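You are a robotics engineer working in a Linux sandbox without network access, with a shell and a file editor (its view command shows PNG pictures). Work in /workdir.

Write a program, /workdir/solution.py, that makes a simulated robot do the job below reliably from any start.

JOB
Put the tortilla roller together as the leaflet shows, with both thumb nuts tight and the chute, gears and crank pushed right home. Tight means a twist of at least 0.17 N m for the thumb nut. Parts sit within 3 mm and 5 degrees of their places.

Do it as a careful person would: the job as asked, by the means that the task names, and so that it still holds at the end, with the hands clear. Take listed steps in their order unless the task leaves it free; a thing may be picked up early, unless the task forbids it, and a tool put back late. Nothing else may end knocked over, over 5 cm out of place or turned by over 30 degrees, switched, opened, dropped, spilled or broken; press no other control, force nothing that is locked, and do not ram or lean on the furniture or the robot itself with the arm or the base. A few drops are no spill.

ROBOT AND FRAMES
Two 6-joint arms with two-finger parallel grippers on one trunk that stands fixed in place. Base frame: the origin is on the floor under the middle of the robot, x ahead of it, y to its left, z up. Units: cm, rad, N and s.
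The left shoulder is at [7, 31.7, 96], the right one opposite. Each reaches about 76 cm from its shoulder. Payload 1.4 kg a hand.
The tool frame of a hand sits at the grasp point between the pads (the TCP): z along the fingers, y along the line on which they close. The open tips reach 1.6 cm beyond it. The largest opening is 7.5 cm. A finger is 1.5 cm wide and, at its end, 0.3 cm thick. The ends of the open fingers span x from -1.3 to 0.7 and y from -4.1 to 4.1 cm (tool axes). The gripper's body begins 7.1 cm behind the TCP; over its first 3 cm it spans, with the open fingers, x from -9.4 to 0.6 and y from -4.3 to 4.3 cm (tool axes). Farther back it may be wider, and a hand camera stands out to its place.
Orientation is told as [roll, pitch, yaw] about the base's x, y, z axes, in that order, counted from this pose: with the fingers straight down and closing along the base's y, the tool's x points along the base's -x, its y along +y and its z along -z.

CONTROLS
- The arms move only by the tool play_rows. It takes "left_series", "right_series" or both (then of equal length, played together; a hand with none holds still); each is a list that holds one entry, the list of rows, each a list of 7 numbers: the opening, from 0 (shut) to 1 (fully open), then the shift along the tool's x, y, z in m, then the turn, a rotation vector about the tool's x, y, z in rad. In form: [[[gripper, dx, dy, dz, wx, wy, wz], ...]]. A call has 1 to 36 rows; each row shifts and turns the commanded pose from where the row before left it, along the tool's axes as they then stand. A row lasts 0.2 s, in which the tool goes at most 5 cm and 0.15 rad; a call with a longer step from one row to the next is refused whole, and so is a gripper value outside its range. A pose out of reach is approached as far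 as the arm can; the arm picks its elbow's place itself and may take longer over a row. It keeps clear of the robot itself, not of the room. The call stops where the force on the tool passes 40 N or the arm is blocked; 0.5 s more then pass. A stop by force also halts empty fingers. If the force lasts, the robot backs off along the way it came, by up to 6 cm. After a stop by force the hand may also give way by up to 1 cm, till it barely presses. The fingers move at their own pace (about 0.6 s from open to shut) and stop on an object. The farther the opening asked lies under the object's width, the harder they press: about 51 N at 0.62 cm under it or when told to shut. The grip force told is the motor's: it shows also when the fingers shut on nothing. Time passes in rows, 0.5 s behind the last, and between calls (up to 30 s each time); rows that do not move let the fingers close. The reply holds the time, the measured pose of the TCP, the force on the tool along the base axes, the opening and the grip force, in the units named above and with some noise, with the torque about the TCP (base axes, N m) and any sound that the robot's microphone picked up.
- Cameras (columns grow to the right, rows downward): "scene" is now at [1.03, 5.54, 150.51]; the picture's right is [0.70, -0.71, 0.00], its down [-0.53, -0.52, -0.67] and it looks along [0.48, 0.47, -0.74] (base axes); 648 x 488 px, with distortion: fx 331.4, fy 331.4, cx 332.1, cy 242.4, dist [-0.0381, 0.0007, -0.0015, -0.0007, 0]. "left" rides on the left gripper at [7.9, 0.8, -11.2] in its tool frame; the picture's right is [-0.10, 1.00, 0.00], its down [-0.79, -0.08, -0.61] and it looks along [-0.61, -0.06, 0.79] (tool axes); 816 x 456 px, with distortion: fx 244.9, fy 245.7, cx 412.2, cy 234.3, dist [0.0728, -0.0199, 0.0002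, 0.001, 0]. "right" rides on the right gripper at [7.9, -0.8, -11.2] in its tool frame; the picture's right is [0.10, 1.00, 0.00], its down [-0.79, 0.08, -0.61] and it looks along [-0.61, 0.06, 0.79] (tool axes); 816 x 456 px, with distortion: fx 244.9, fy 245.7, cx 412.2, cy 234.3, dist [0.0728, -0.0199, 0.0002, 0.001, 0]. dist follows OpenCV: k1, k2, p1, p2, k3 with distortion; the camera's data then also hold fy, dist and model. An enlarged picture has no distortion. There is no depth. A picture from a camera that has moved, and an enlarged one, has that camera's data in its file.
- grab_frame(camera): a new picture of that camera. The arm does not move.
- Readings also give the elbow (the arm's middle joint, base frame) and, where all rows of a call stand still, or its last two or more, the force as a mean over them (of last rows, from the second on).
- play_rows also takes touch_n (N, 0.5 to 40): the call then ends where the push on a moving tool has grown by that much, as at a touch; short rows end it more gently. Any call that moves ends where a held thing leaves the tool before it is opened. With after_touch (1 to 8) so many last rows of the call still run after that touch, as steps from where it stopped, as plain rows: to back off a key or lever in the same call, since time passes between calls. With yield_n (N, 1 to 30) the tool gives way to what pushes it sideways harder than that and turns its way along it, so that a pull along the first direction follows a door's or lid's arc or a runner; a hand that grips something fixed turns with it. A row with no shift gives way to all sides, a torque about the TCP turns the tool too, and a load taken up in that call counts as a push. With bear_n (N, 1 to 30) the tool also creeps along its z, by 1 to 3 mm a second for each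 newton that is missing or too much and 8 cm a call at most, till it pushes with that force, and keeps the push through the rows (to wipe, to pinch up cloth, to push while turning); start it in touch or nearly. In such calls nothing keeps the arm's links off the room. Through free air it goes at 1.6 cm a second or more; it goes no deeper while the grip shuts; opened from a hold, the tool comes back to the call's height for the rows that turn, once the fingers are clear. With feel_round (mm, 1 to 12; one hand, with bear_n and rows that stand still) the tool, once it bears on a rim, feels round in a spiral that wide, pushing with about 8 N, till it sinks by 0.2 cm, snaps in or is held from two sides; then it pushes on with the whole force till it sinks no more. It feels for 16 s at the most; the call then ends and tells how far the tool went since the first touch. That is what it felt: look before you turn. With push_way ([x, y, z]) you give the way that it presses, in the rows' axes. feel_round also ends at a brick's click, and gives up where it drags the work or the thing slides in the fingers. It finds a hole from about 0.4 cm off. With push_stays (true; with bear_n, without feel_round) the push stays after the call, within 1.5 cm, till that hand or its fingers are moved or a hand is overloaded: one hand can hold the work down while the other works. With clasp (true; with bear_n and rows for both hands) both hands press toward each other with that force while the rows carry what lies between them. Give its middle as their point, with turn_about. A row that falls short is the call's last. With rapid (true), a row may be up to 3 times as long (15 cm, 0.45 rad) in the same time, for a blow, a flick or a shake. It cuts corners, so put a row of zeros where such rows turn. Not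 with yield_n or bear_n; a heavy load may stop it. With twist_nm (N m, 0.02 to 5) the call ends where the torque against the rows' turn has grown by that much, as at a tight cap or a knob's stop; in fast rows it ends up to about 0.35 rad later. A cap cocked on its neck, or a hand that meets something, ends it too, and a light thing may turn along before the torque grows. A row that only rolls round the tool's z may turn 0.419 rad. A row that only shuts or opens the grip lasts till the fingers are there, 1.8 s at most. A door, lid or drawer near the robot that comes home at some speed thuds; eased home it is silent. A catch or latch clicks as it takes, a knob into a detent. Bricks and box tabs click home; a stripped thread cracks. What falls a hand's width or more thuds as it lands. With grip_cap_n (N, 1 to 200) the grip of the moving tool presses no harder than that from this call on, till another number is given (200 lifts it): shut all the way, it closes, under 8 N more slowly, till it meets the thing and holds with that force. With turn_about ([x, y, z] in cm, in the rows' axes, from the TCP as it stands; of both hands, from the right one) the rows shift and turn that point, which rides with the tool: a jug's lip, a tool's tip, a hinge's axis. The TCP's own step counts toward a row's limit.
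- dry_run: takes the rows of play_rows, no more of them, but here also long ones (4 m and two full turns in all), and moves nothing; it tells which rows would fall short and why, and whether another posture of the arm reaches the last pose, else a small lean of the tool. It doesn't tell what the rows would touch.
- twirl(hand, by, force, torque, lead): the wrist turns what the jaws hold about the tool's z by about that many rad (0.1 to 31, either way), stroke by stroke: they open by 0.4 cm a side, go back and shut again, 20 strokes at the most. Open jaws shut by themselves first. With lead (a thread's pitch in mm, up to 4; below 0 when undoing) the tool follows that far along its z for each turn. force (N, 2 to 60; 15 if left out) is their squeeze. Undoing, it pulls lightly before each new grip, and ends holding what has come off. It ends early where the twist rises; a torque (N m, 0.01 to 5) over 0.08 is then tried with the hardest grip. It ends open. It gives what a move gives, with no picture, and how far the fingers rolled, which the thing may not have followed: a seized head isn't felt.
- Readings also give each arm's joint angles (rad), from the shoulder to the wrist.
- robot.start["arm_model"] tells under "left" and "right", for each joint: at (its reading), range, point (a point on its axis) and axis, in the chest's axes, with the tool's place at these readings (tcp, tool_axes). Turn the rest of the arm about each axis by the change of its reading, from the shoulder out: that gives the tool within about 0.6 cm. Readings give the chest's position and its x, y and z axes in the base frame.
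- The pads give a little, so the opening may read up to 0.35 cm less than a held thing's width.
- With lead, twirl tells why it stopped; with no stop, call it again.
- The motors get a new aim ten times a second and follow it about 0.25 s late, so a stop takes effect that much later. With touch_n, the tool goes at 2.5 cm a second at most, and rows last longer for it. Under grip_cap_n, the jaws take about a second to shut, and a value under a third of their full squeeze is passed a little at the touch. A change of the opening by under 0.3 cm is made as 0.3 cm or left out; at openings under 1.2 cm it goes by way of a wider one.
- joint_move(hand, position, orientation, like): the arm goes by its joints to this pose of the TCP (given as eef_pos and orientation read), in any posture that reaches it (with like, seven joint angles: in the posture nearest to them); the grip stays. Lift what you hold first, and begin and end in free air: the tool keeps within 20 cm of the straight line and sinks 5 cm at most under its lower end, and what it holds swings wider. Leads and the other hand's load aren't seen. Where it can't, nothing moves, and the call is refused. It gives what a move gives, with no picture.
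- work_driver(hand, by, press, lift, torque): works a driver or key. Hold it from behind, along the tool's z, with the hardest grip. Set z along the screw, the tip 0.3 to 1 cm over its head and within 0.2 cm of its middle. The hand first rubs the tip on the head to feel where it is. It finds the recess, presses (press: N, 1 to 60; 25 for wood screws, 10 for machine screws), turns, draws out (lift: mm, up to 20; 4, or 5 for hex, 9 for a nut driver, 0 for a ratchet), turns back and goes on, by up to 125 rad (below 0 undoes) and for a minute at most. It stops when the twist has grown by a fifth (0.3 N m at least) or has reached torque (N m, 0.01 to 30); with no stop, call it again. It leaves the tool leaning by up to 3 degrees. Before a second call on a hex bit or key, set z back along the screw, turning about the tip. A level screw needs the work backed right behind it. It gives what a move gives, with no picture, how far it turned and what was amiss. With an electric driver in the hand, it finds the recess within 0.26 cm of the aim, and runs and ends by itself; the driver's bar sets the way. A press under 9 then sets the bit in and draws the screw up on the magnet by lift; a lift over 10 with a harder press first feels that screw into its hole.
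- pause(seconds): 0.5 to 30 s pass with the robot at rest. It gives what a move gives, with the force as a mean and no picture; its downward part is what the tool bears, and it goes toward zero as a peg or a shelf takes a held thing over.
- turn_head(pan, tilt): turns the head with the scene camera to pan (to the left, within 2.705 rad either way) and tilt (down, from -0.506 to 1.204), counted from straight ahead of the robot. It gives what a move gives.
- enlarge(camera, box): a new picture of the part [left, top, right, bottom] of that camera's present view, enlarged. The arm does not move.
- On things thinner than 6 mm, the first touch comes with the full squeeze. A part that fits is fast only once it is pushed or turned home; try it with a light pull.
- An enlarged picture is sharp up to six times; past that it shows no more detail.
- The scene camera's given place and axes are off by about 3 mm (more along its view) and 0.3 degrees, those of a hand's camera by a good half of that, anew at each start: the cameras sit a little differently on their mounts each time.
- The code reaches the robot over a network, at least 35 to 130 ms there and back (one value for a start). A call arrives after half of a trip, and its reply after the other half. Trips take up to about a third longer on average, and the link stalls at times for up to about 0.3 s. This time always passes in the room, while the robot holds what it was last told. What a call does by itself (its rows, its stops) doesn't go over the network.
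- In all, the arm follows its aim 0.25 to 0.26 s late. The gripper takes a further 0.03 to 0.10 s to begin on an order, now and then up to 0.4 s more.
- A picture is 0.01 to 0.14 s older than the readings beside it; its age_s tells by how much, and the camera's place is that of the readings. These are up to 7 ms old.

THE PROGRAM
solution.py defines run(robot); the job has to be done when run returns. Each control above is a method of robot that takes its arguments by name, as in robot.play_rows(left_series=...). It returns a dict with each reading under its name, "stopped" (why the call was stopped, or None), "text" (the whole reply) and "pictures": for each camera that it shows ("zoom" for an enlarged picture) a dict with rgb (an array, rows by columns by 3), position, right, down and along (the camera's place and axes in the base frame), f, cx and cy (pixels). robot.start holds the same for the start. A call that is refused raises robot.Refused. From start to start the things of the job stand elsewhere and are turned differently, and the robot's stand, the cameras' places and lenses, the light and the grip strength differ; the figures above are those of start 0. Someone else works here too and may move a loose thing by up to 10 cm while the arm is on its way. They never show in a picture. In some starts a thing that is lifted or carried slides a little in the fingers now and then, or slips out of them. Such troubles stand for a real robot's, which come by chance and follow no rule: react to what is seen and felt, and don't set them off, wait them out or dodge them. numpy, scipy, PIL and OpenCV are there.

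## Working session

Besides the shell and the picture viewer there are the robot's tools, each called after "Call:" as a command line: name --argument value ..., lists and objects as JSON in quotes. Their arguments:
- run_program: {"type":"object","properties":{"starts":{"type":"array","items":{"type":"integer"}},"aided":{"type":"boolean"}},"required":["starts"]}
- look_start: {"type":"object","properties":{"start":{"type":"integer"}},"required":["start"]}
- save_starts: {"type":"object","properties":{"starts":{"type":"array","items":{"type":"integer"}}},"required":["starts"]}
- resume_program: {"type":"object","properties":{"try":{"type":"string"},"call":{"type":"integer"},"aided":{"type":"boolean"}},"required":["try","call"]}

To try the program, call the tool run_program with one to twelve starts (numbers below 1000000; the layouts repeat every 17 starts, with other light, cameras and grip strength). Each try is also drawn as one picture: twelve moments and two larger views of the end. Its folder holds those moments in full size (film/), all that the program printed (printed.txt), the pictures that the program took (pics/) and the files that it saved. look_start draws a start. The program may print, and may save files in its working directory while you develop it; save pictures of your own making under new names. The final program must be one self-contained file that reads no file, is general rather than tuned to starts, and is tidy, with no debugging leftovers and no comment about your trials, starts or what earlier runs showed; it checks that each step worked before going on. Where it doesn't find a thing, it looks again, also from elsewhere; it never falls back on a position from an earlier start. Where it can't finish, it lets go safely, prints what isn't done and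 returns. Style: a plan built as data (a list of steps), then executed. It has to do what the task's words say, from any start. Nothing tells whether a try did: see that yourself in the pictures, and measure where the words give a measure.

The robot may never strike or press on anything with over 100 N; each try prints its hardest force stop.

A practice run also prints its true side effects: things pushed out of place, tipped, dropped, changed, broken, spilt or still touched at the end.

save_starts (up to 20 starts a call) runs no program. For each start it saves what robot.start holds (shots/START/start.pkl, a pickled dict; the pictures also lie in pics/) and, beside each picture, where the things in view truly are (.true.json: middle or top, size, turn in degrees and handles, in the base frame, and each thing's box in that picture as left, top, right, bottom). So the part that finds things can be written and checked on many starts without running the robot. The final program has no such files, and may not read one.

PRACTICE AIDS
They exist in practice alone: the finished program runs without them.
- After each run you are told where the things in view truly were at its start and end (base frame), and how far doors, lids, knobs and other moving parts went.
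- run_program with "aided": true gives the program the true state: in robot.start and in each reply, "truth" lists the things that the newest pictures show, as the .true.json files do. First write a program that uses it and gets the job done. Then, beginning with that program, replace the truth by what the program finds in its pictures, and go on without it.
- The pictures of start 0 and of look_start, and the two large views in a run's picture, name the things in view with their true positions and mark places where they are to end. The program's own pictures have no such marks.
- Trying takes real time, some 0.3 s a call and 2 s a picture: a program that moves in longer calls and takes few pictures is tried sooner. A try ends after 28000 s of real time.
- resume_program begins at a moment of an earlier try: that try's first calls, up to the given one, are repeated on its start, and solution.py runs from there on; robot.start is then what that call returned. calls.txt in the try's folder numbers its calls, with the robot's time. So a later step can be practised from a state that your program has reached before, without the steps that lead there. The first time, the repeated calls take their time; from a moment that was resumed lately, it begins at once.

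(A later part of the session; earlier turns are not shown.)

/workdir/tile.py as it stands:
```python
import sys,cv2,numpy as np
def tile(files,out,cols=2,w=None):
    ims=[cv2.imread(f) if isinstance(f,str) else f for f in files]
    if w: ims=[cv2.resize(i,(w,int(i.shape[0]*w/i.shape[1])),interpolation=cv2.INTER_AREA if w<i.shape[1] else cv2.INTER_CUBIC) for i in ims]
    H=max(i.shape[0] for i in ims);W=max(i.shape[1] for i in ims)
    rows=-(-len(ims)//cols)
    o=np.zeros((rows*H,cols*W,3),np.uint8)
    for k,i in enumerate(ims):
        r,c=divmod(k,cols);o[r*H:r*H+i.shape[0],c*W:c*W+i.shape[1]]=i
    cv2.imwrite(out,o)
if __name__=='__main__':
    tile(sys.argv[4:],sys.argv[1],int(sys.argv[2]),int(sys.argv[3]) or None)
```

View /workdir/pics/d.png

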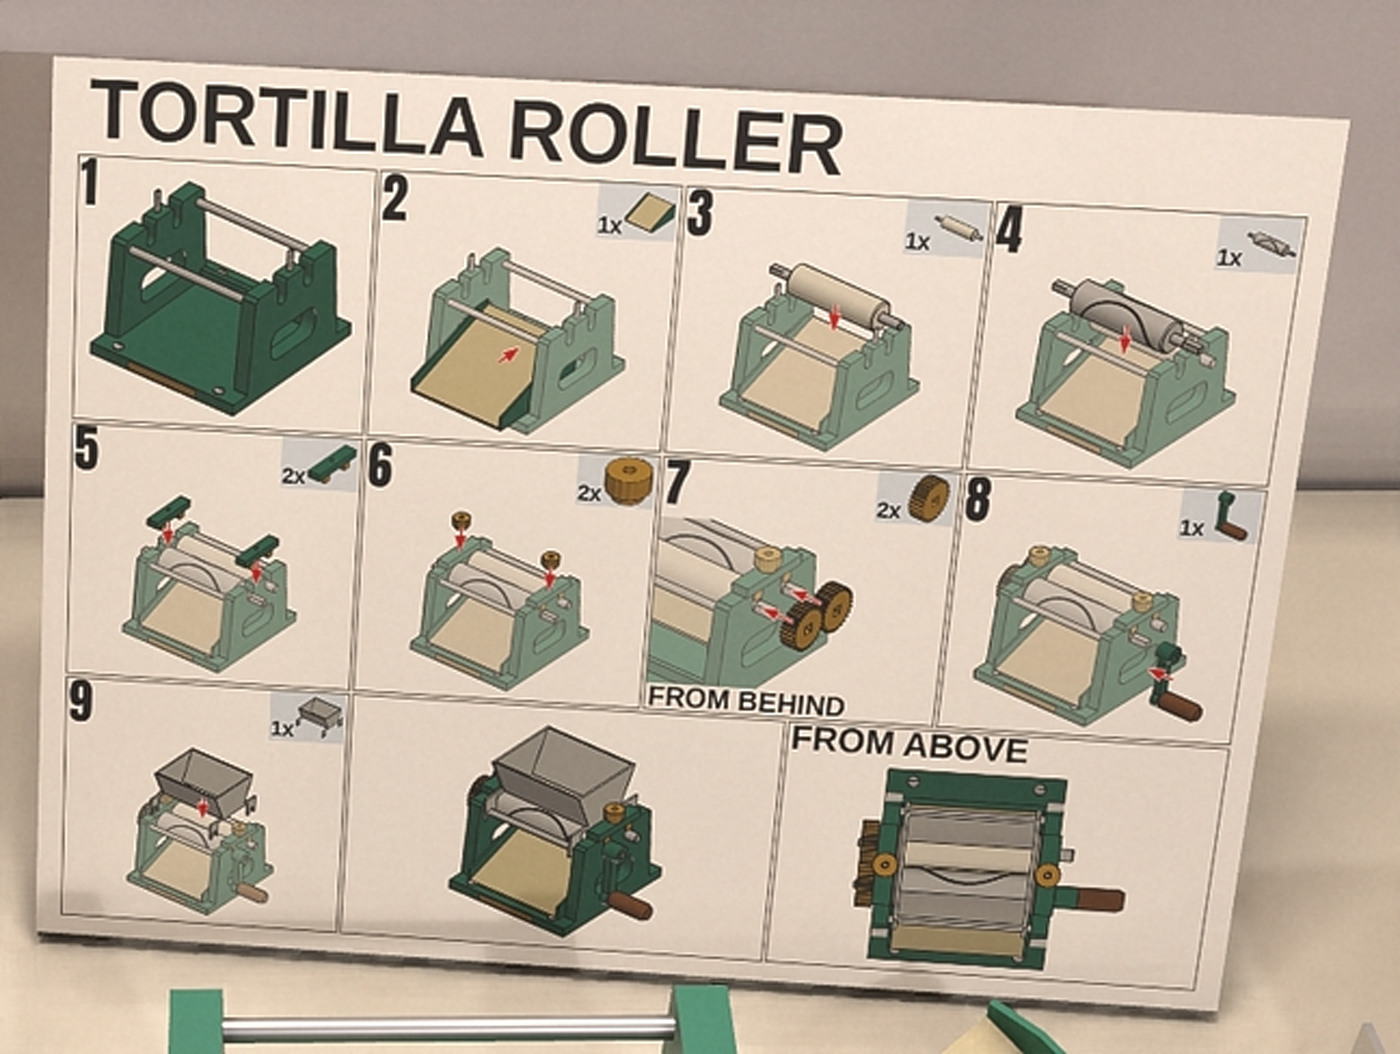

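View /workdir/pics/a.png

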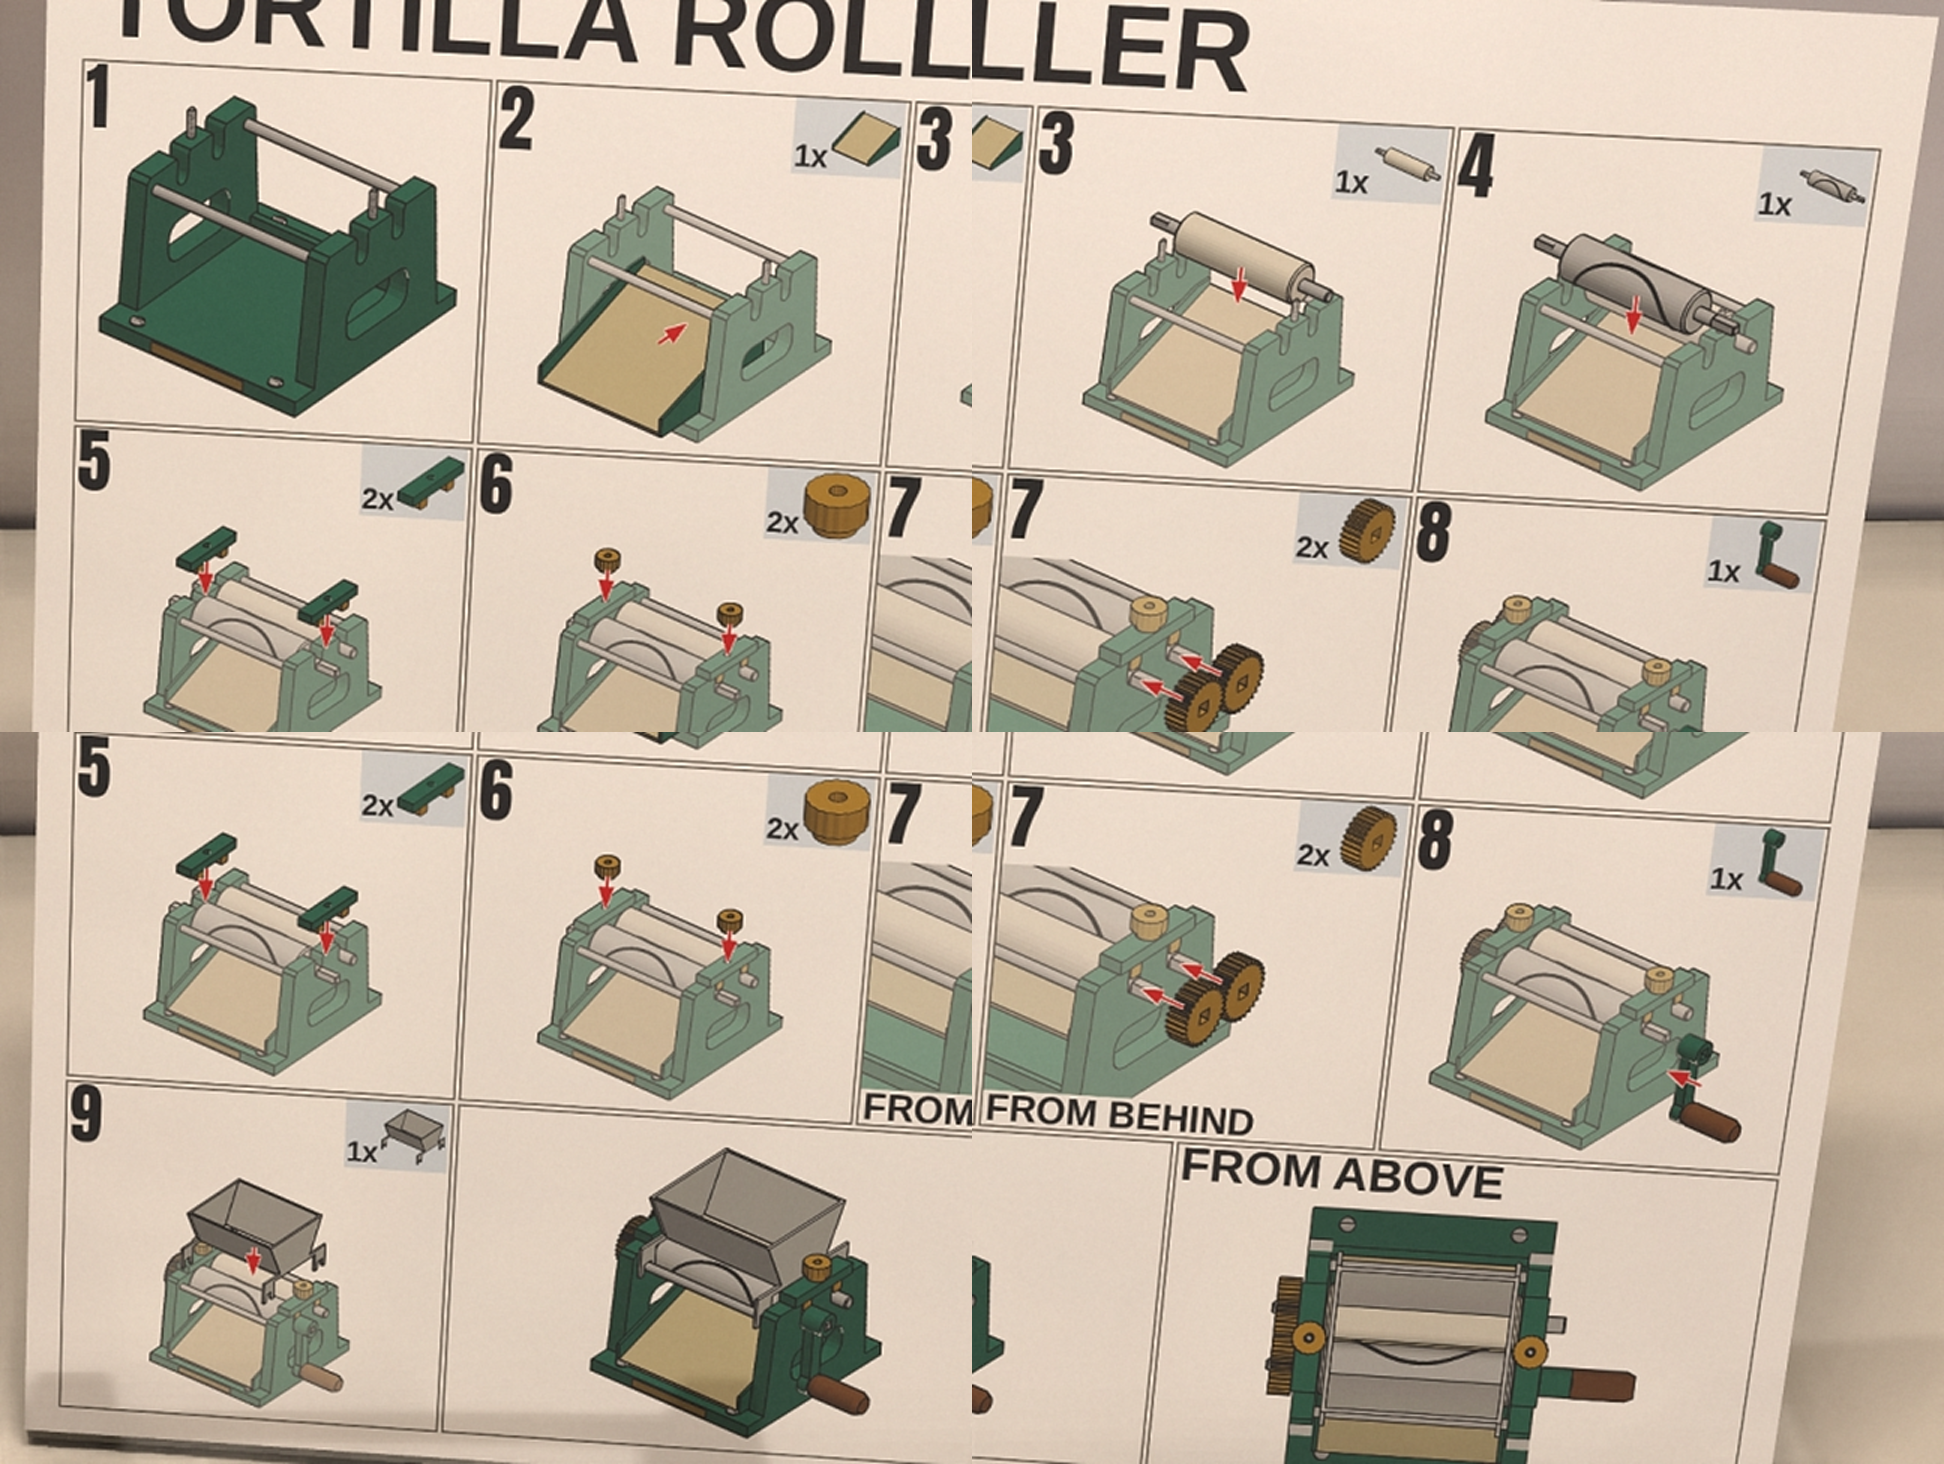

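View /workdir/pics/b.png

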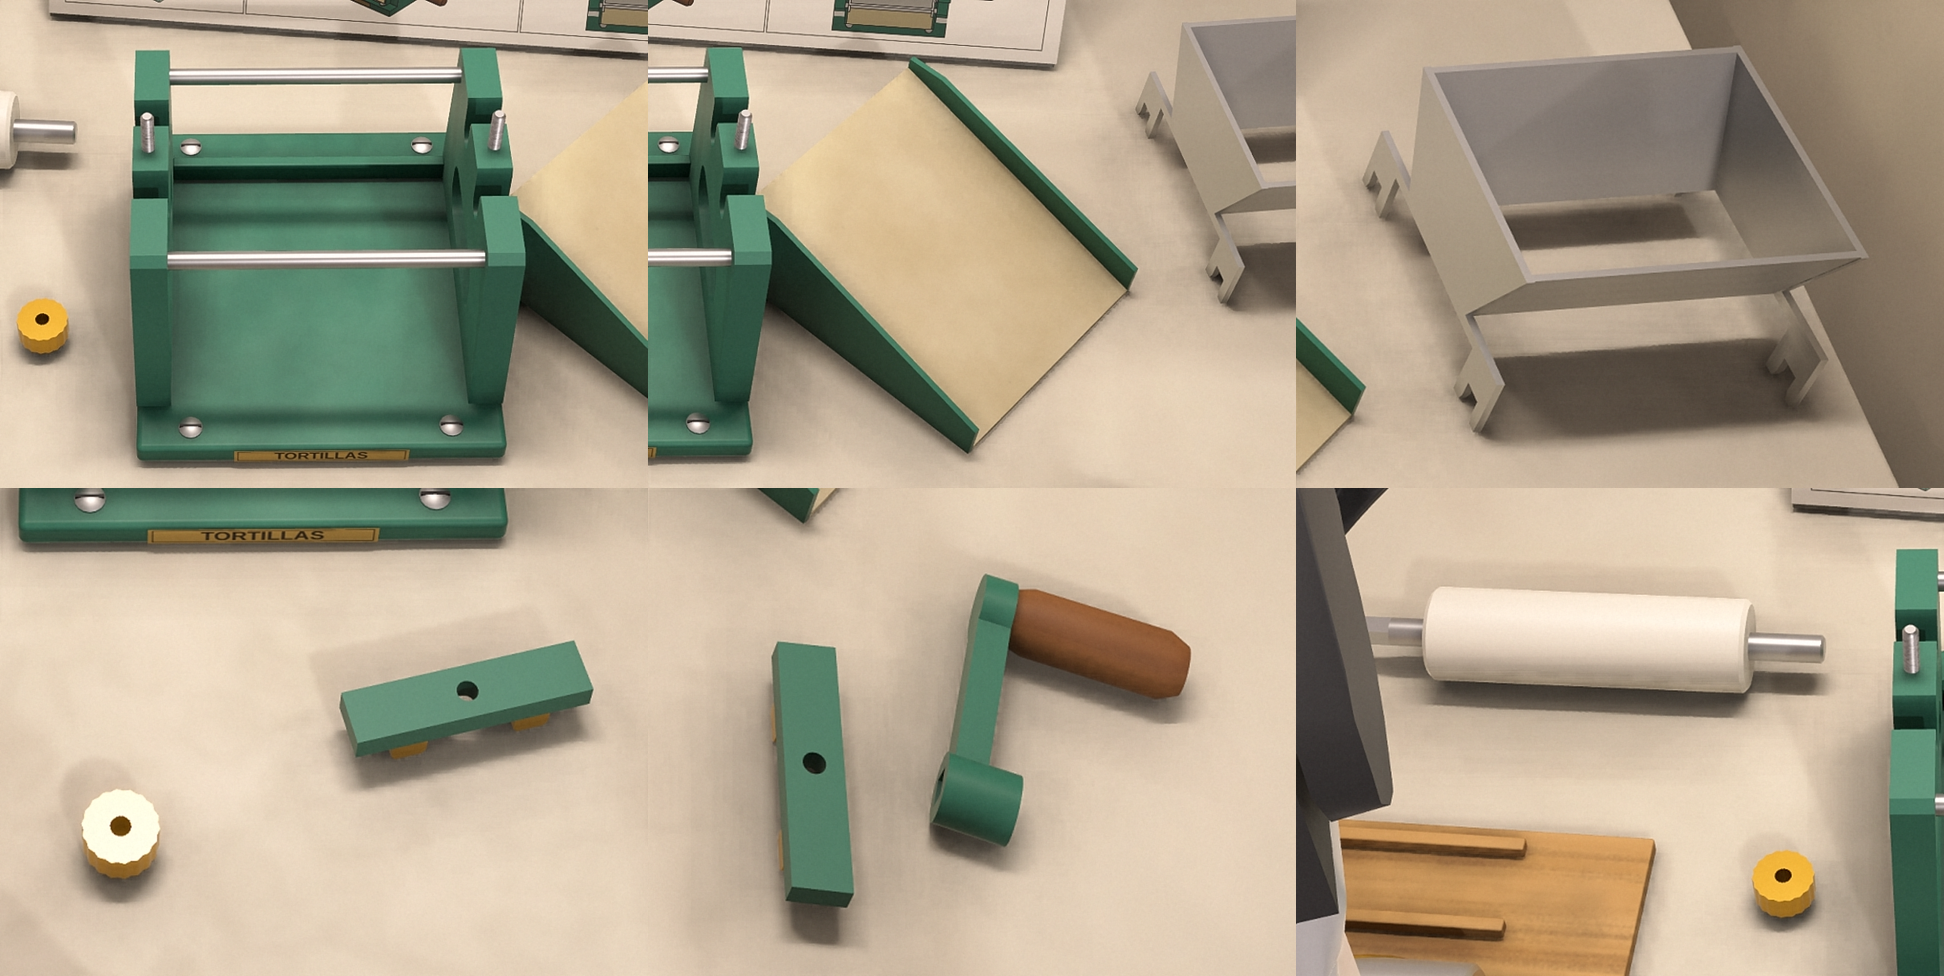

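View /workdir/pics/m1.png

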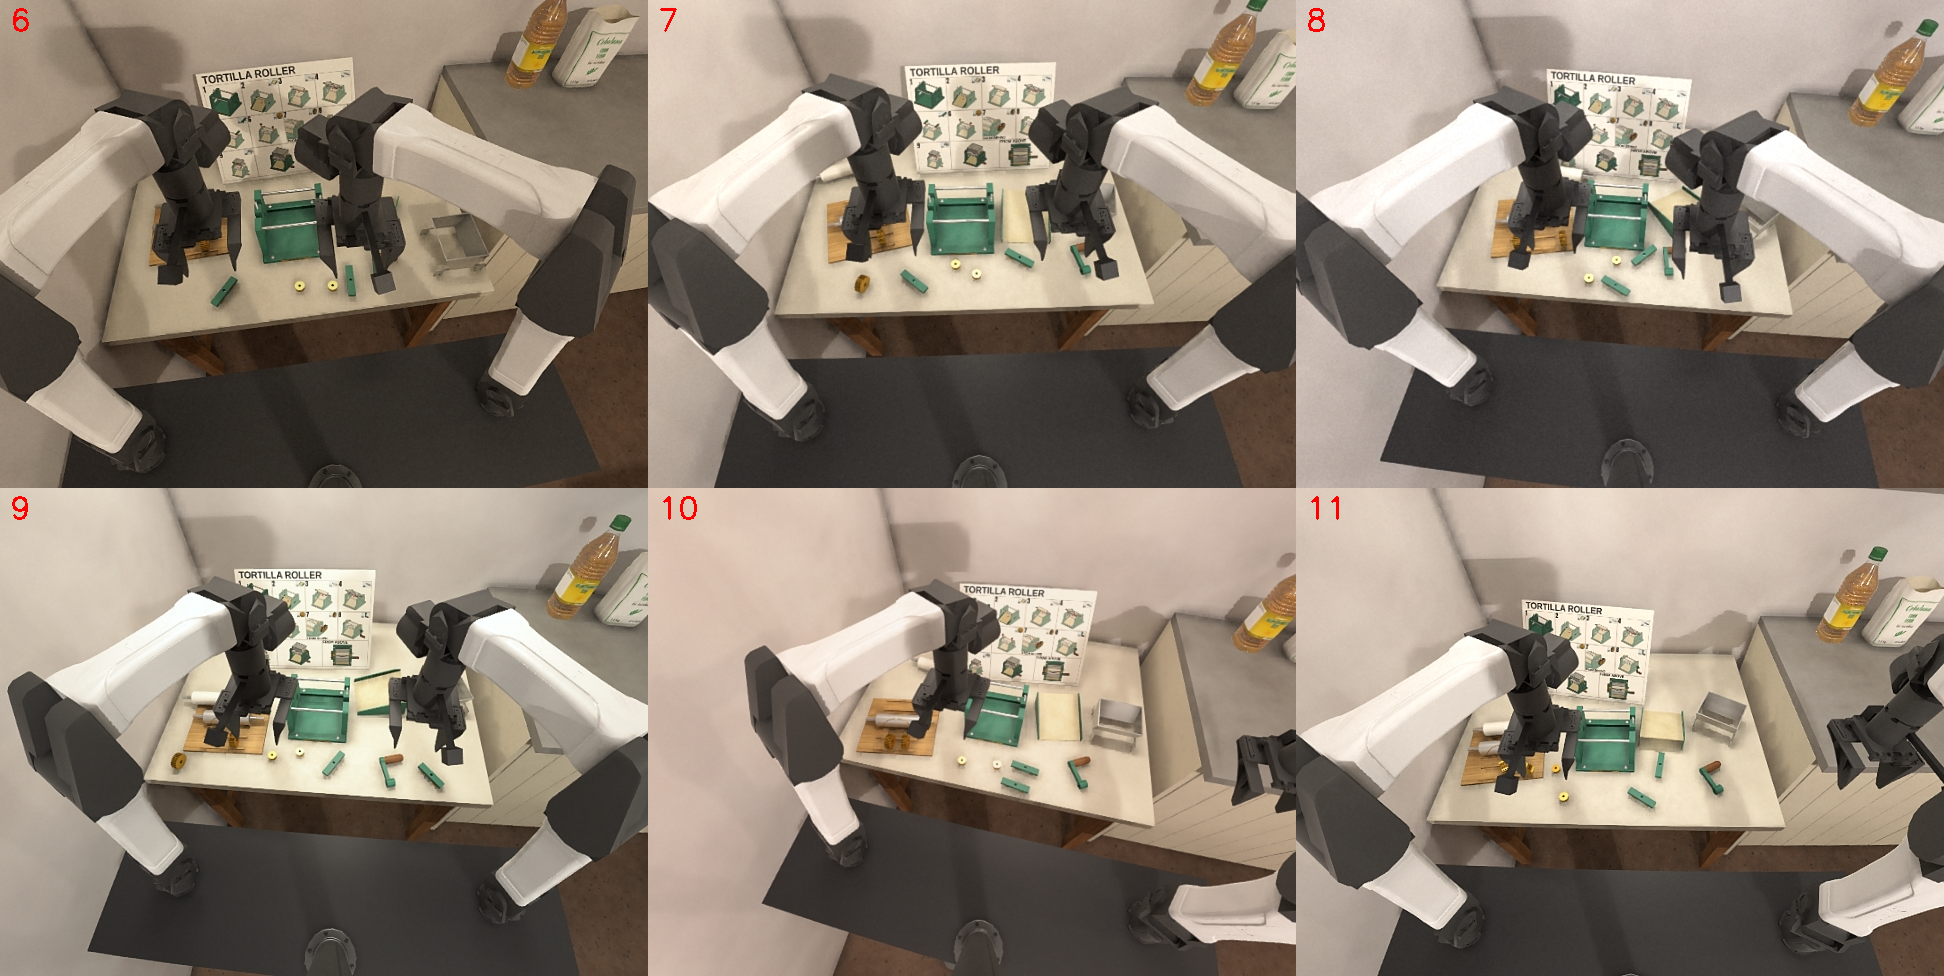

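View /workdir/pics/c.png

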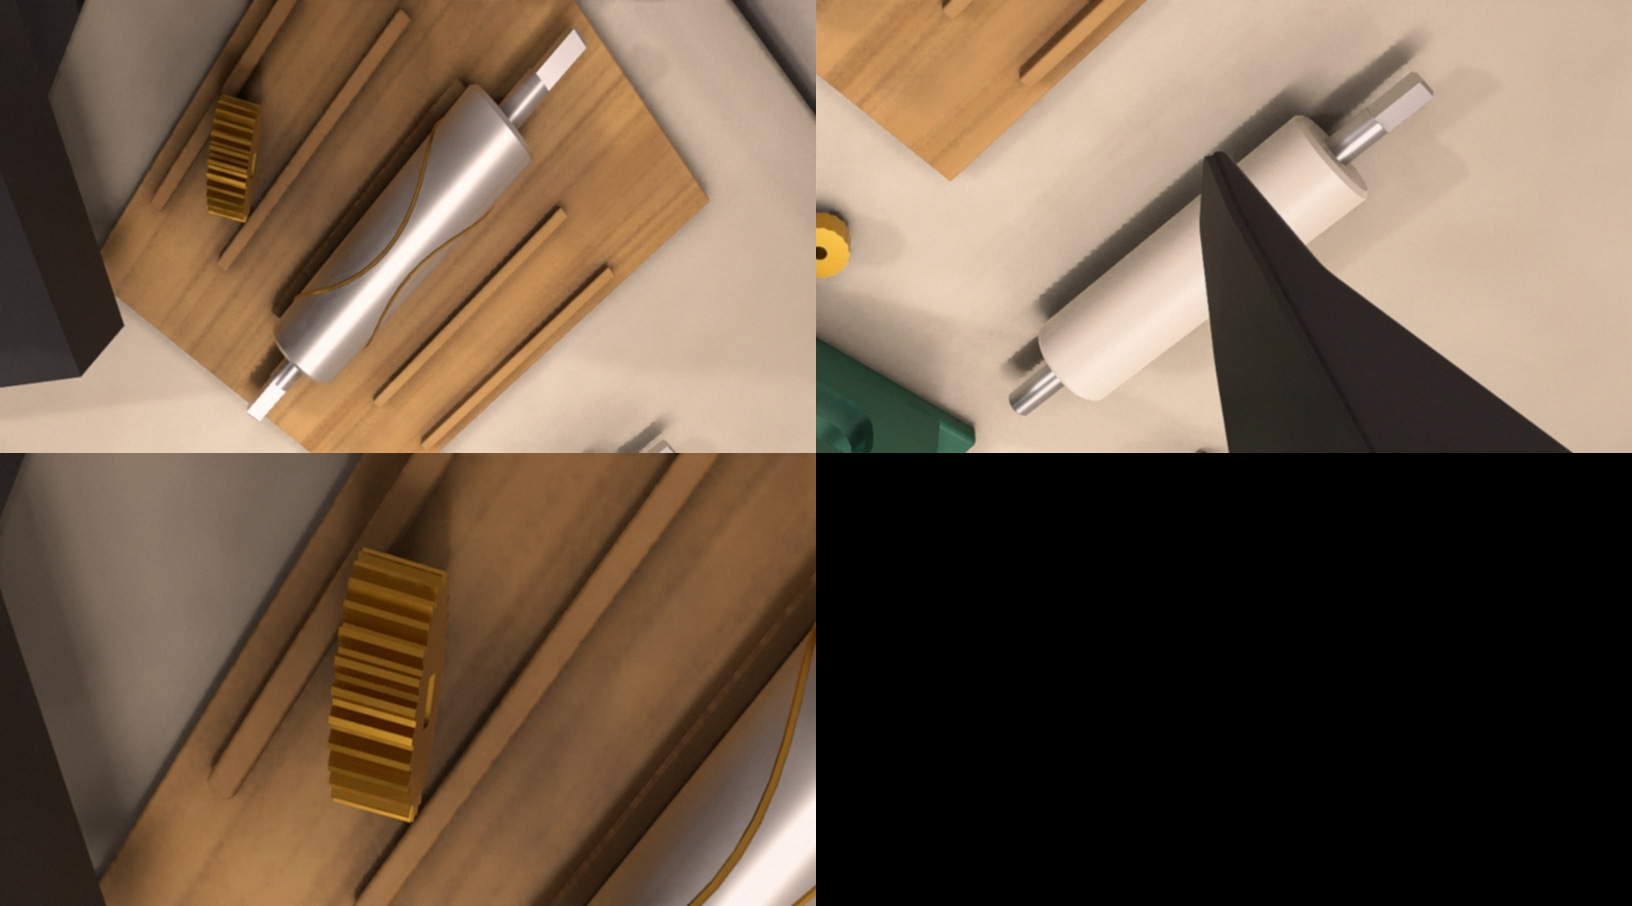

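```bash
cd /workdir; cat > truths.py <<'E'
import json
from collections import defaultdict
T=defaultdict(list)
for i in range(17):
    seen=set()
    for c in ['scene','left','right']:
        for t in json.load(open(f'shots/{i}/pics/000_{c}.true.json'))['things']:
            k=(t['name'],tuple(t['centre']))
            if k in seen: continue
            seen.add(k); T[t['name']].append((i,t))
for n,l in T.items():
    print(n,l[0][1]['size'], set(tuple(t['size']) for i,t in l), set(k for i,t in l for k in t))
    print('   '+'; '.join(f"{i}: {t['centre'][0]:.0f},{t['centre'][1]:.0f},{t['centre'][2]} y{t['yaw']:.0f} t{t['tilt']}" for i,t in l))
E
python3 truths.py
```

```text
tortilla chute [13.4, 14.5, 5.8] {(13.4, 14.5, 5.8)} {'name', 'box', 'foot_top_z', 'size', 'centre', 'tilt', 'yaw'}
   0: 57,28,76.9 y-2 t0; 1: 59,-11,76.9 y-92 t0; 2: 54,-10,76.9 y94 t0; 3: 56,-22,76.9 y-89 t0; 4: 57,-11,76.9 y-78 t0; 5: 55,-9,76.9 y-94 t0; 6: 57,-19,76.9 y64 t0; 7: 55,-15,76.9 y-94 t0; 8: 60,-10,76.9 y124 t0; 9: 63,-10,76.9 y-173 t0; 10: 58,-11,76.9 y-79 t0; 11: 61,-9,76.9 y85 t0; 12: 65,-1,76.9 y89 t0; 13: 69,-22,76.9 y-105 t0; 14: 58,-12,76.9 y-89 t0; 15: 54,-13,76.9 y88 t0; 16: 56,-11,76.9 y-88 t0
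plain roller [20.6, 4.0, 4.0] {(20.6, 4.0, 4.0)} {'name', 'box', 'foot_top_z', 'size', 'centre', 'tilt', 'yaw'}
   0: 34,63,76.0 y-49 t0; 1: 65,36,76.8 y-87 t6; 2: 66,36,76.0 y-77 t0; 3: 53,30,76.8 y-83 t6; 4: 60,36,76.8 y-77 t7; 5: 66,25,76.0 y-129 t103; 6: 67,31,76.8 y-87 t6; 7: 76,40,76.0 y111 t56; 8: 71,27,76.0 y83 t172; 9: 56,41,76.8 y-89 t9; 10: 70,33,76.0 y-102 t19; 11: 59,40,76.8 y-82 t7; 12: 59,48,76.8 y-90 t6; 13: 71,16,76.0 y-99 t177; 14: 66,24,76.0 y48 t138; 15: 67,28,76.0 y85 t0; 16: 58,37,76.8 y-101 t6
forming roller [21.6, 4.0, 4.0] {(21.6, 4.0, 4.0)} {'name', 'box', 'foot_top_z', 'size', 'centre', 'tilt', 'yaw'}
   0: 15,56,76.8 y-50 t6; 1: 57,35,76.8 y-87 t6; 2: 44,35,76.8 y-84 t6; 3: 46,29,76.8 y-83 t7; 4: 53,34,76.8 y-77 t7; 5: 51,35,76.8 y-90 t7; 6: 59,30,76.8 y-87 t6; 7: 56,30,76.8 y-77 t6; 8: 52,32,76.8 y-79 t6; 9: 50,35,76.8 y-88 t6; 10: 45,37,76.8 y-80 t6; 11: 52,38,76.8 y-82 t7; 12: 52,48,76.8 y-90 t6; 13: 53,24,76.8 y-90 t6; 14: 51,35,76.8 y-90 t7; 15: 49,40,76.8 y-86 t6; 16: 50,38,76.8 y-101 t6
bearing bar [1.8, 8.0, 2.0] {(1.8, 8.0, 2.0)} {'name', 'box', 'foot_top_z', 'size', 'centre', 'tilt', 'yaw'}
   0: 42,16,75.0 y128 t0; 0: 36,25,75.0 y-122 t0; 1: 69,7,75.0 y-161 t0; 1: 37,13,75.0 y-118 t0; 2: 42,-4,75.0 y-5 t0; 2: 45,-33,75.0 y-145 t0; 3: 41,9,75.0 y-54 t0; 3: 40,-21,75.0 y-73 t0; 4: 36,18,75.0 y-171 t0; 4: 38,-11,75.0 y47 t0; 5: 35,3,75.0 y-5 t0; 5: 42,15,75.1 y-89 t2; 6: 37,-10,75.0 y-93 t0; 6: 38,21,75.0 y53 t0; 7: 37,15,75.0 y140 t0; 7: 43,-12,75.0 y-34 t0; 8: 33,6,75.0 y153 t0; 8: 43,-1,75.0 y45 t0; 9: 38,3,75.0 y57 t0; 9: 36,-24,75.0 y-48 t0; 10: 32,-2,75.0 y171 t0; 10: 38,-4,75.0 y170 t0; 11: 47,-8,75.0 y-100 t0; 11: 37,-2,75.0 y-33 t0; 12: 55,30,75.0 y95 t0; 12: 47,-2,75.0 y-66 t0; 13: 52,-15,75.0 y-99 t0; 13: 41,4,75.0 y175 t0;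 14: 66,1,75.1 y-152 t2; 14: 39,-6,75.0 y148 t0; 15: 49,19,75.0 y115 t0; 15: 42,2,75.0 y13 t0; 16: 37,5,75.0 y-28 t0; 16: 45,-30,75.0 y-25 t0
roller gear [1.6, 4.0, 4.0] {(1.6, 4.0, 4.0)} {'name', 'box', 'foot_top_z', 'size', 'centre', 'tilt', 'yaw'}
   0: 4,59,76.8 y-58 t0; 0: 11,50,76.8 y-111 t0; 1: 47,42,76.8 y-55 t0; 1: 36,26,76.0 y-37 t0; 2: 36,51,76.1 y1 t127; 2: 36,40,76.8 y-19 t0; 3: 30,36,74.8 y23 t90; 3: 39,23,76.8 y160 t0; 4: 44,52,76.1 y-1 t144; 4: 46,35,76.8 y70 t0; 5: 44,39,76.8 y-90 t0; 5: 43,35,76.8 y19 t0; 6: 52,33,76.8 y-87 t0; 6: 52,26,76.8 y-87 t0; 7: 36,28,76.0 y69 t0; 7: 50,25,76.8 y-77 t0; 8: 44,35,76.8 y-79 t0; 8: 46,22,76.8 y105 t0; 9: 35,45,76.0 y76 t0; 9: 42,31,76.8 y-88 t0; 10: 37,37,76.8 y-90 t3; 10: 38,32,76.8 y-80 t0; 11: 44,36,76.8 y-55 t0; 11: 44,30,76.8 y170 t0; 12: 44,52,76.8 y-90 t0; 12: 39,28,76.1 y-15 t143; 13: 46,27,76.8 y-90 t0; 13: 37,19,76.0 y43 t0; 14: 44,33,76.8 y83 t3; 14: 45,27,76.8 y142 t0; 15: 42,43,76.8 y-86 t0; 15: 42,36,76.8 y-86 t0; 16: 43,36,76.8 y10 t0; 16: 41,21,76.0 y35 t0
roller crank [6.6, 2.2, 8.8] {(6.6, 2.2, 8.8)} {'name', 'box', 'foot_top_z', 'size', 'centre', 'tilt', 'yaw'}
   0: 49,11,75.1 y-66 t90; 1: 39,-25,75.1 y-92 t90; 2: 38,-18,75.1 y-98 t90; 3: 42,-36,75.1 y-75 t90; 4: 40,-20,75.1 y-81 t90; 5: 38,-11,75.1 y-60 t90; 6: 39,-19,75.1 y-97 t90; 7: 43,-30,75.1 y-77 t90; 8: 42,-9,75.1 y-84 t90; 9: 37,-14,75.1 y-74 t90; 10: 41,-20,75.1 y-61 t90; 11: 44,-24,75.1 y-62 t90; 12: 42,-14,75.1 y-100 t90; 13: 48,-28,75.1 y-58 t90; 14: 40,-24,75.1 y-112 t90; 15: 40,-16,75.1 y-65 t90; 16: 38,-14,75.1 y-82 t90
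dough hopper [12.8, 12.8, 7.8] {(12.8, 12.8, 7.8)} {'name', 'box', 'foot_top_z', 'size', 'centre', 'tilt', 'yaw'}
   0: 75,18,77.9 y-40 t0; 1: 54,-29,77.9 y-119 t0; 2: 66,-28,77.9 y169 t0; 3: 73,-33,77.9 y78 t0; 4: 62,-30,77.9 y179 t0; 5: 57,-31,77.9 y86 t0; 6: 42,-37,77.9 y-180 t0; 7: 58,-33,77.9 y78 t0; 8: 58,-30,77.9 y-136 t0; 9: 62,-29,77.9 y106 t0; 10: 58,-28,77.9 y87 t0; 11: 63,-27,77.9 y62 t0; 12: 60,-18,77.9 y174 t0; 13: 63,-40,77.9 y-178 t0; 14: 56,-30,77.9 y80 t0; 15: 59,-30,77.9 y-87 t0; 16: 63,-30,77.9 y94 t0
thumb nut [2.3, 2.3, 1.6] {(2.3, 2.3, 1.6)} {'name', 'box', 'foot_top_z', 'size', 'centre', 'tilt', 'yaw'}
   0: 32,48,74.8 y31 t0; 0: 26,30,74.8 y-120 t0; 1: 38,6,74.8 y-88 t0; 1: 41,-8,74.8 y109 t0; 2: 40,19,74.8 y95 t0; 2: 41,5,74.8 y139 t0; 3: 37,1,74.8 y-127 t0; 3: 39,-4,74.8 y91 t0; 4: 37,6,74.8 y-78 t0; 4: 38,2,74.8 y-18 t0; 5: 37,28,74.8 y66 t0; 5: 50,20,74.8 y58 t0; 6: 37,3,74.8 y35 t0; 6: 36,-5,74.8 y-46 t0; 7: 42,5,74.8 y-101 t0; 7: 39,-1,74.8 y-127 t0; 8: 35,14,74.8 y149 t0; 8: 41,7,74.8 y-167 t0; 9: 39,20,74.8 y134 t0; 9: 41,12,74.8 y152 t0; 10: 36,14,74.8 y12 t0; 10: 38,4,74.8 y103 t0; 11: 45,22,74.8 y-28 t0; 11: 37,18,74.8 y60 t0; 12: 41,20,74.8 y138 t0; 12: 38,12,74.8 y-59 t0; 13: 35,-5,74.8 y74 t0; 13: 38,-21,74.8 y177 t0; 14: 38,18,74.8 y39 t0; 14: 34,12,74.8 y6 t0; 15: 38,17,74.8 y139 t0; 15: 34,7,74.8 y-12 t0; 16: 38,12,74.8 y52 t0; 16: 44,-5,74.8 y-38 t0
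drying board [23.0, 20.4, 1.4] {(23.0, 20.4, 1.4)} {'name', 'box', 'foot_top_z', 'size', 'centre', 'tilt', 'yaw'}
   0: 15,56,74.7 y-50 t0; 1: 57,35,74.7 y-87 t0; 2: 44,35,74.7 y-84 t0; 3: 46,29,74.7 y-83 t0; 4: 53,34,74.7 y-77 t0; 5: 51,36,74.7 y-90 t0; 6: 59,30,74.7 y-87 t0; 7: 56,30,74.7 y-77 t0; 8: 51,33,74.7 y-79 t0; 9: 49,35,74.7 y-88 t0; 10: 44,37,74.7 y-80 t0; 11: 51,38,74.7 y-82 t0; 12: 52,48,74.7 y-90 t0; 13: 53,24,74.7 y-90 t0; 14: 51,36,74.7 y-90 t0; 15: 49,40,74.7 y-86 t0; 16: 50,38,74.7 y-101 t0
```

```bash
cd /workdir; cat > solution.py <<'E'
import numpy as np, pickle, os, time, sys
from scipy.spatial.transform import Rotation as Rot
R0=np.diag([-1.,1,-1])
def pose(r,h):
    return np.array(r[h+'_eef_pos']),Rot.from_euler('xyz',r[h+'_orientation']).as_matrix()@R0
def run(robot):
    print(os.getcwd(),os.listdir('.'),os.path.exists('/workdir/tile.py'),os.cpu_count(),sys.version)
    print([a for a in dir(robot) if not a.startswith('_')])
    print(robot.start.keys()); print(robot.start.get('truth'))
    r=robot.start
    def show(tag,r,t):
        print(tag,'%.2f'%(time.time()-t),r['time'],r['stopped'],list(r['pictures']),*[r.get('left_'+k) for k in ['eef_pos','orientation','wrist_force','joint angles']])
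    t=time.time(); r=robot.play_rows(left_series=[[[1,0,0,0,0,0,0]]*2]); show('zero',r,t); print(r['text']); print(r.keys())
    for k in range(2):
        t=time.time(); r=robot.play_rows(left_series=[[[1,0,0,0,0,0,0]]*2]); show('zero',r,t)
    t=time.time(); r=robot.play_rows(left_series=[[[1,-0.02,0,0,0,0,0]]*5]); show('x+10',r,t)
    t=time.time(); r=robot.pause(seconds=1); show('pause',r,t); print(r['text'])
    t=time.time(); r=robot.play_rows(left_series=[[[1,0,0,0.02,0,0,0]]*3]); show('z-6',r,t)
    for k in range(6):
        t=time.time(); r=robot.play_rows(left_series=[[[1,0,0.001,0,0,0,0]]]); show('y+.1',r,t)
    for k in range(8):
        t=time.time(); r=robot.play_rows(left_series=[[[1,0,-0.001,0,0,0,0]]]); show('y-.1',r,t)
    for k in range(8):
        t=time.time(); r=robot.play_rows(left_series=[[[1,0,0,-0.002,0,0,0]]]); show('z+.2',r,t)
    for k in range(8):
        t=time.time(); r=robot.play_rows(left_series=[[[1,0,0,0.002,0,0,0]]]); show('z-.2',r,t)
    t=time.time(); r=robot.dry_run(left_series=[[[1,-0.5,0,0,0,0,0]]]); print(r)
    t=time.time(); r=robot.grab_frame(camera='left'); print(time.time()-t,r.keys(),r['text'])
    t=time.time(); r=robot.enlarge(camera='left',box=[300,100,500,200]); print(time.time()-t,r.keys(),r['text'])
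    t=time.time(); r=robot.joint_move(hand='left',position=[30,40,100],orientation=[0,0,0]); show('jm',r,t); print(r['text'])
    t=time.time(); r=robot.turn_head(pan=0.1,tilt=1.0); show('head',r,t); print(r['text'])
E
```

```text
(no output)
```

Call:
run_program --starts '[1]' --aided true

```text
start 1: the program ran to its end; ended at 35 s after 41 calls; force stops 0; side effects: none; picture: runs/004_start1/film.png
truly, at the start (base frame, cm): tortilla chute middle [59.4, -10.7, 76.9], turned -92.0 degrees; plain roller middle [64.6, 35.9, 76.8], turned -87.0 degrees; forming roller middle [57.4, 35.1, 76.8], turned -87.0 degrees; bearing bar middle [69.0, 6.9, 75.0], turned -161.0 degrees; bearing bar middle [36.7, 12.9, 75.0], turned -118.0 degrees; roller gear middle [47.0, 42.5, 76.8], turned -55.0 degrees; roller gear middle [36.5, 26.2, 76.0], turned -37.0 degrees; roller crank middle [38.6, -25.3, 75.1], turned -92.0 degrees; dough hopper middle [54.3, -29.0, 77.9], turned -119.0 degrees; thumb nut middle [37.8, 6.0, 74.8], turned -88.0 degrees; thumb nut middle [41.1, -8.3, 74.8], turned 109.0 degrees; drying board middle [57.2, 35.3, 74.7], turned -87.0 degrees
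truly, at the end (base frame, cm): tortilla chute middle [59.4, -10.7, 76.9], turned -92.0 degrees; plain roller middle [64.6, 35.9, 76.8], turned -87.0 degrees; forming roller middle [57.4, 35.1, 76.8], turned -87.0 degrees; bearing bar middle [69.0, 6.9, 75.0], turned -161.0 degrees; bearing bar middle [36.7, 12.9, 75.0], turned -118.0 degrees; roller gear middle [47.0, 42.5, 76.8], turned -55.0 degrees; roller gear middle [36.5, 26.2, 76.0], turned -37.0 degrees; roller crank middle [38.6, -25.3, 75.1], turned -92.0 degrees; dough hopper middle [54.3, -29.0, 77.9], turned -119.0 degrees; thumb nut middle [37.8, 6.0, 74.8], turned -88.0 degrees; thumb nut middle [41.1, -8.3, 74.8], turned 109.0 degrees; drying board middle [57.2, 35.3, 74.7], turned -87.0 degrees
ze': [12.8, 12.8, 7.8], 'yaw': -119.0, 'tilt': 0, 'foot_top_z': [74.0, 81.8]}, {'name': 'thumb nut', 'centre': [37.8, 6.0, 74.8], 'size': [2.3, 2.3, 1.6], 'yaw': -88.0, 'tilt': 0, 'foot_top_z': [74.0, 75.6]}, {'name': 'thumb nut', 'centre': [41.1, -8.3, 74.8], 'size': [2.3, 2.3, 1.6], 'yaw': 109.0, 'tilt': 0, 'foot_top_z': [74.0, 75.6]}, {'name': 'drying board', 'centre': [57.2, 35.3, 74.7], 'size': [23.0, 20.4, 1.4], 'yaw': -87.0, 'tilt': 0, 'foot_top_z': [74.0, 75.4]}], 'pictures': {}}
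1.0544395446777344 dict_keys(['stopped', 'text', 'taken', 'truth', 'pictures']) taken
0.9112265110015869 dict_keys(['stopped', 'text', '4.13 times; it has an f, cx and cy of its own', 'truth', 'pictures']) 4.13 times; it has an f, cx and cy of its own
jm 0.84 33.8 None [] [30.09, 40.1, 99.96] [0.005, -0.002, 0.002] [3.0, 1.5, 0.1] [-0.339, 0.113, 0.0, 1.628, 1.396, 1.574, -0.339]
time: 33.8
left_eef_pos: [30.09, 40.1, 99.96]
left_orientation: [0.005, -0.002, 0.002]
left_wrist_force: [3.0, 1.5, 0.1]
left_wrist_torque: [0.06, -0.03, 0.05]
left_opening: 7.51
left_gripper_force: 0.1
left_joint angles: [-0.339, 0.113, 0.0, 1.628, 1.396, 1.574, -0.339]
left_elbow: [10.71, 31.68, 122.21]
right_eef_pos: [26.71, -5.84, 101.72]
right_orientation: [0.005, -0.002, 0.002]
right_wrist_force: [-1.2, -0.3, -0.6]
right_wrist_torque: [0.01, 0.01, -0.02]
right_opening: 7.51
right_gripper_force: 0.0
right_joint angles: [0.764, 0.305, 0.0, 1.321, 1.51, 1.569, 0.763]
right_elbow: [13.21, -23.12, 121.2]
chest position: [-0.01, 0.01, 95.99]
chest axes: [[1.0, 0.0001, 0.0], [-0.0001, 1.0, 0.0], [0.0, 0.0, 1.0]]
head pan, tilt: [0.077, 1.007]
head 0.66 35.0 None [] [30.08, 40.11, 99.96] [0.005, -0.002, 0.002] [2.1, 0.6, 0.0] [-0.34, 0.113, 0.0, 1.628, 1.396, 1.574, -0.337]
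time: 35.0
left_eef_pos: [30.08, 40.11, 99.96]
left_orientation: [0.005, -0.002, 0.002]
left_wrist_force: [2.1, 0.6, 0.0]
left_wrist_torque: [0.03, 0.02, 0.0]
left_opening: 7.51
left_gripper_force: 0.1
left_joint angles: [-0.34, 0.113, 0.0, 1.628, 1.396, 1.574, -0.337]
left_elbow: [10.71, 31.68, 122.21]
right_eef_pos: [26.71, -5.84, 101.73]
right_orientation: [0.005, -0.002, 0.002]
right_wrist_force: [0.1, -1.4, 0.2]
right_wrist_torque: [0.03, 0.04, -0.02]
right_opening: 7.51
right_gripper_force: 0.1
right_joint angles: [0.764, 0.305, 0.0, 1.321, 1.51, 1.569, 0.763]
right_elbow: [13.21, -23.12, 121.2]
chest position: [-0.01, 0.01, 95.99]
chest axes: [[1.0, 0.0, 0.0], [0.0, 1.0, 0.0], [0.0, 0.0, 1.0]]
head pan, tilt: [0.098, 1.0]
```

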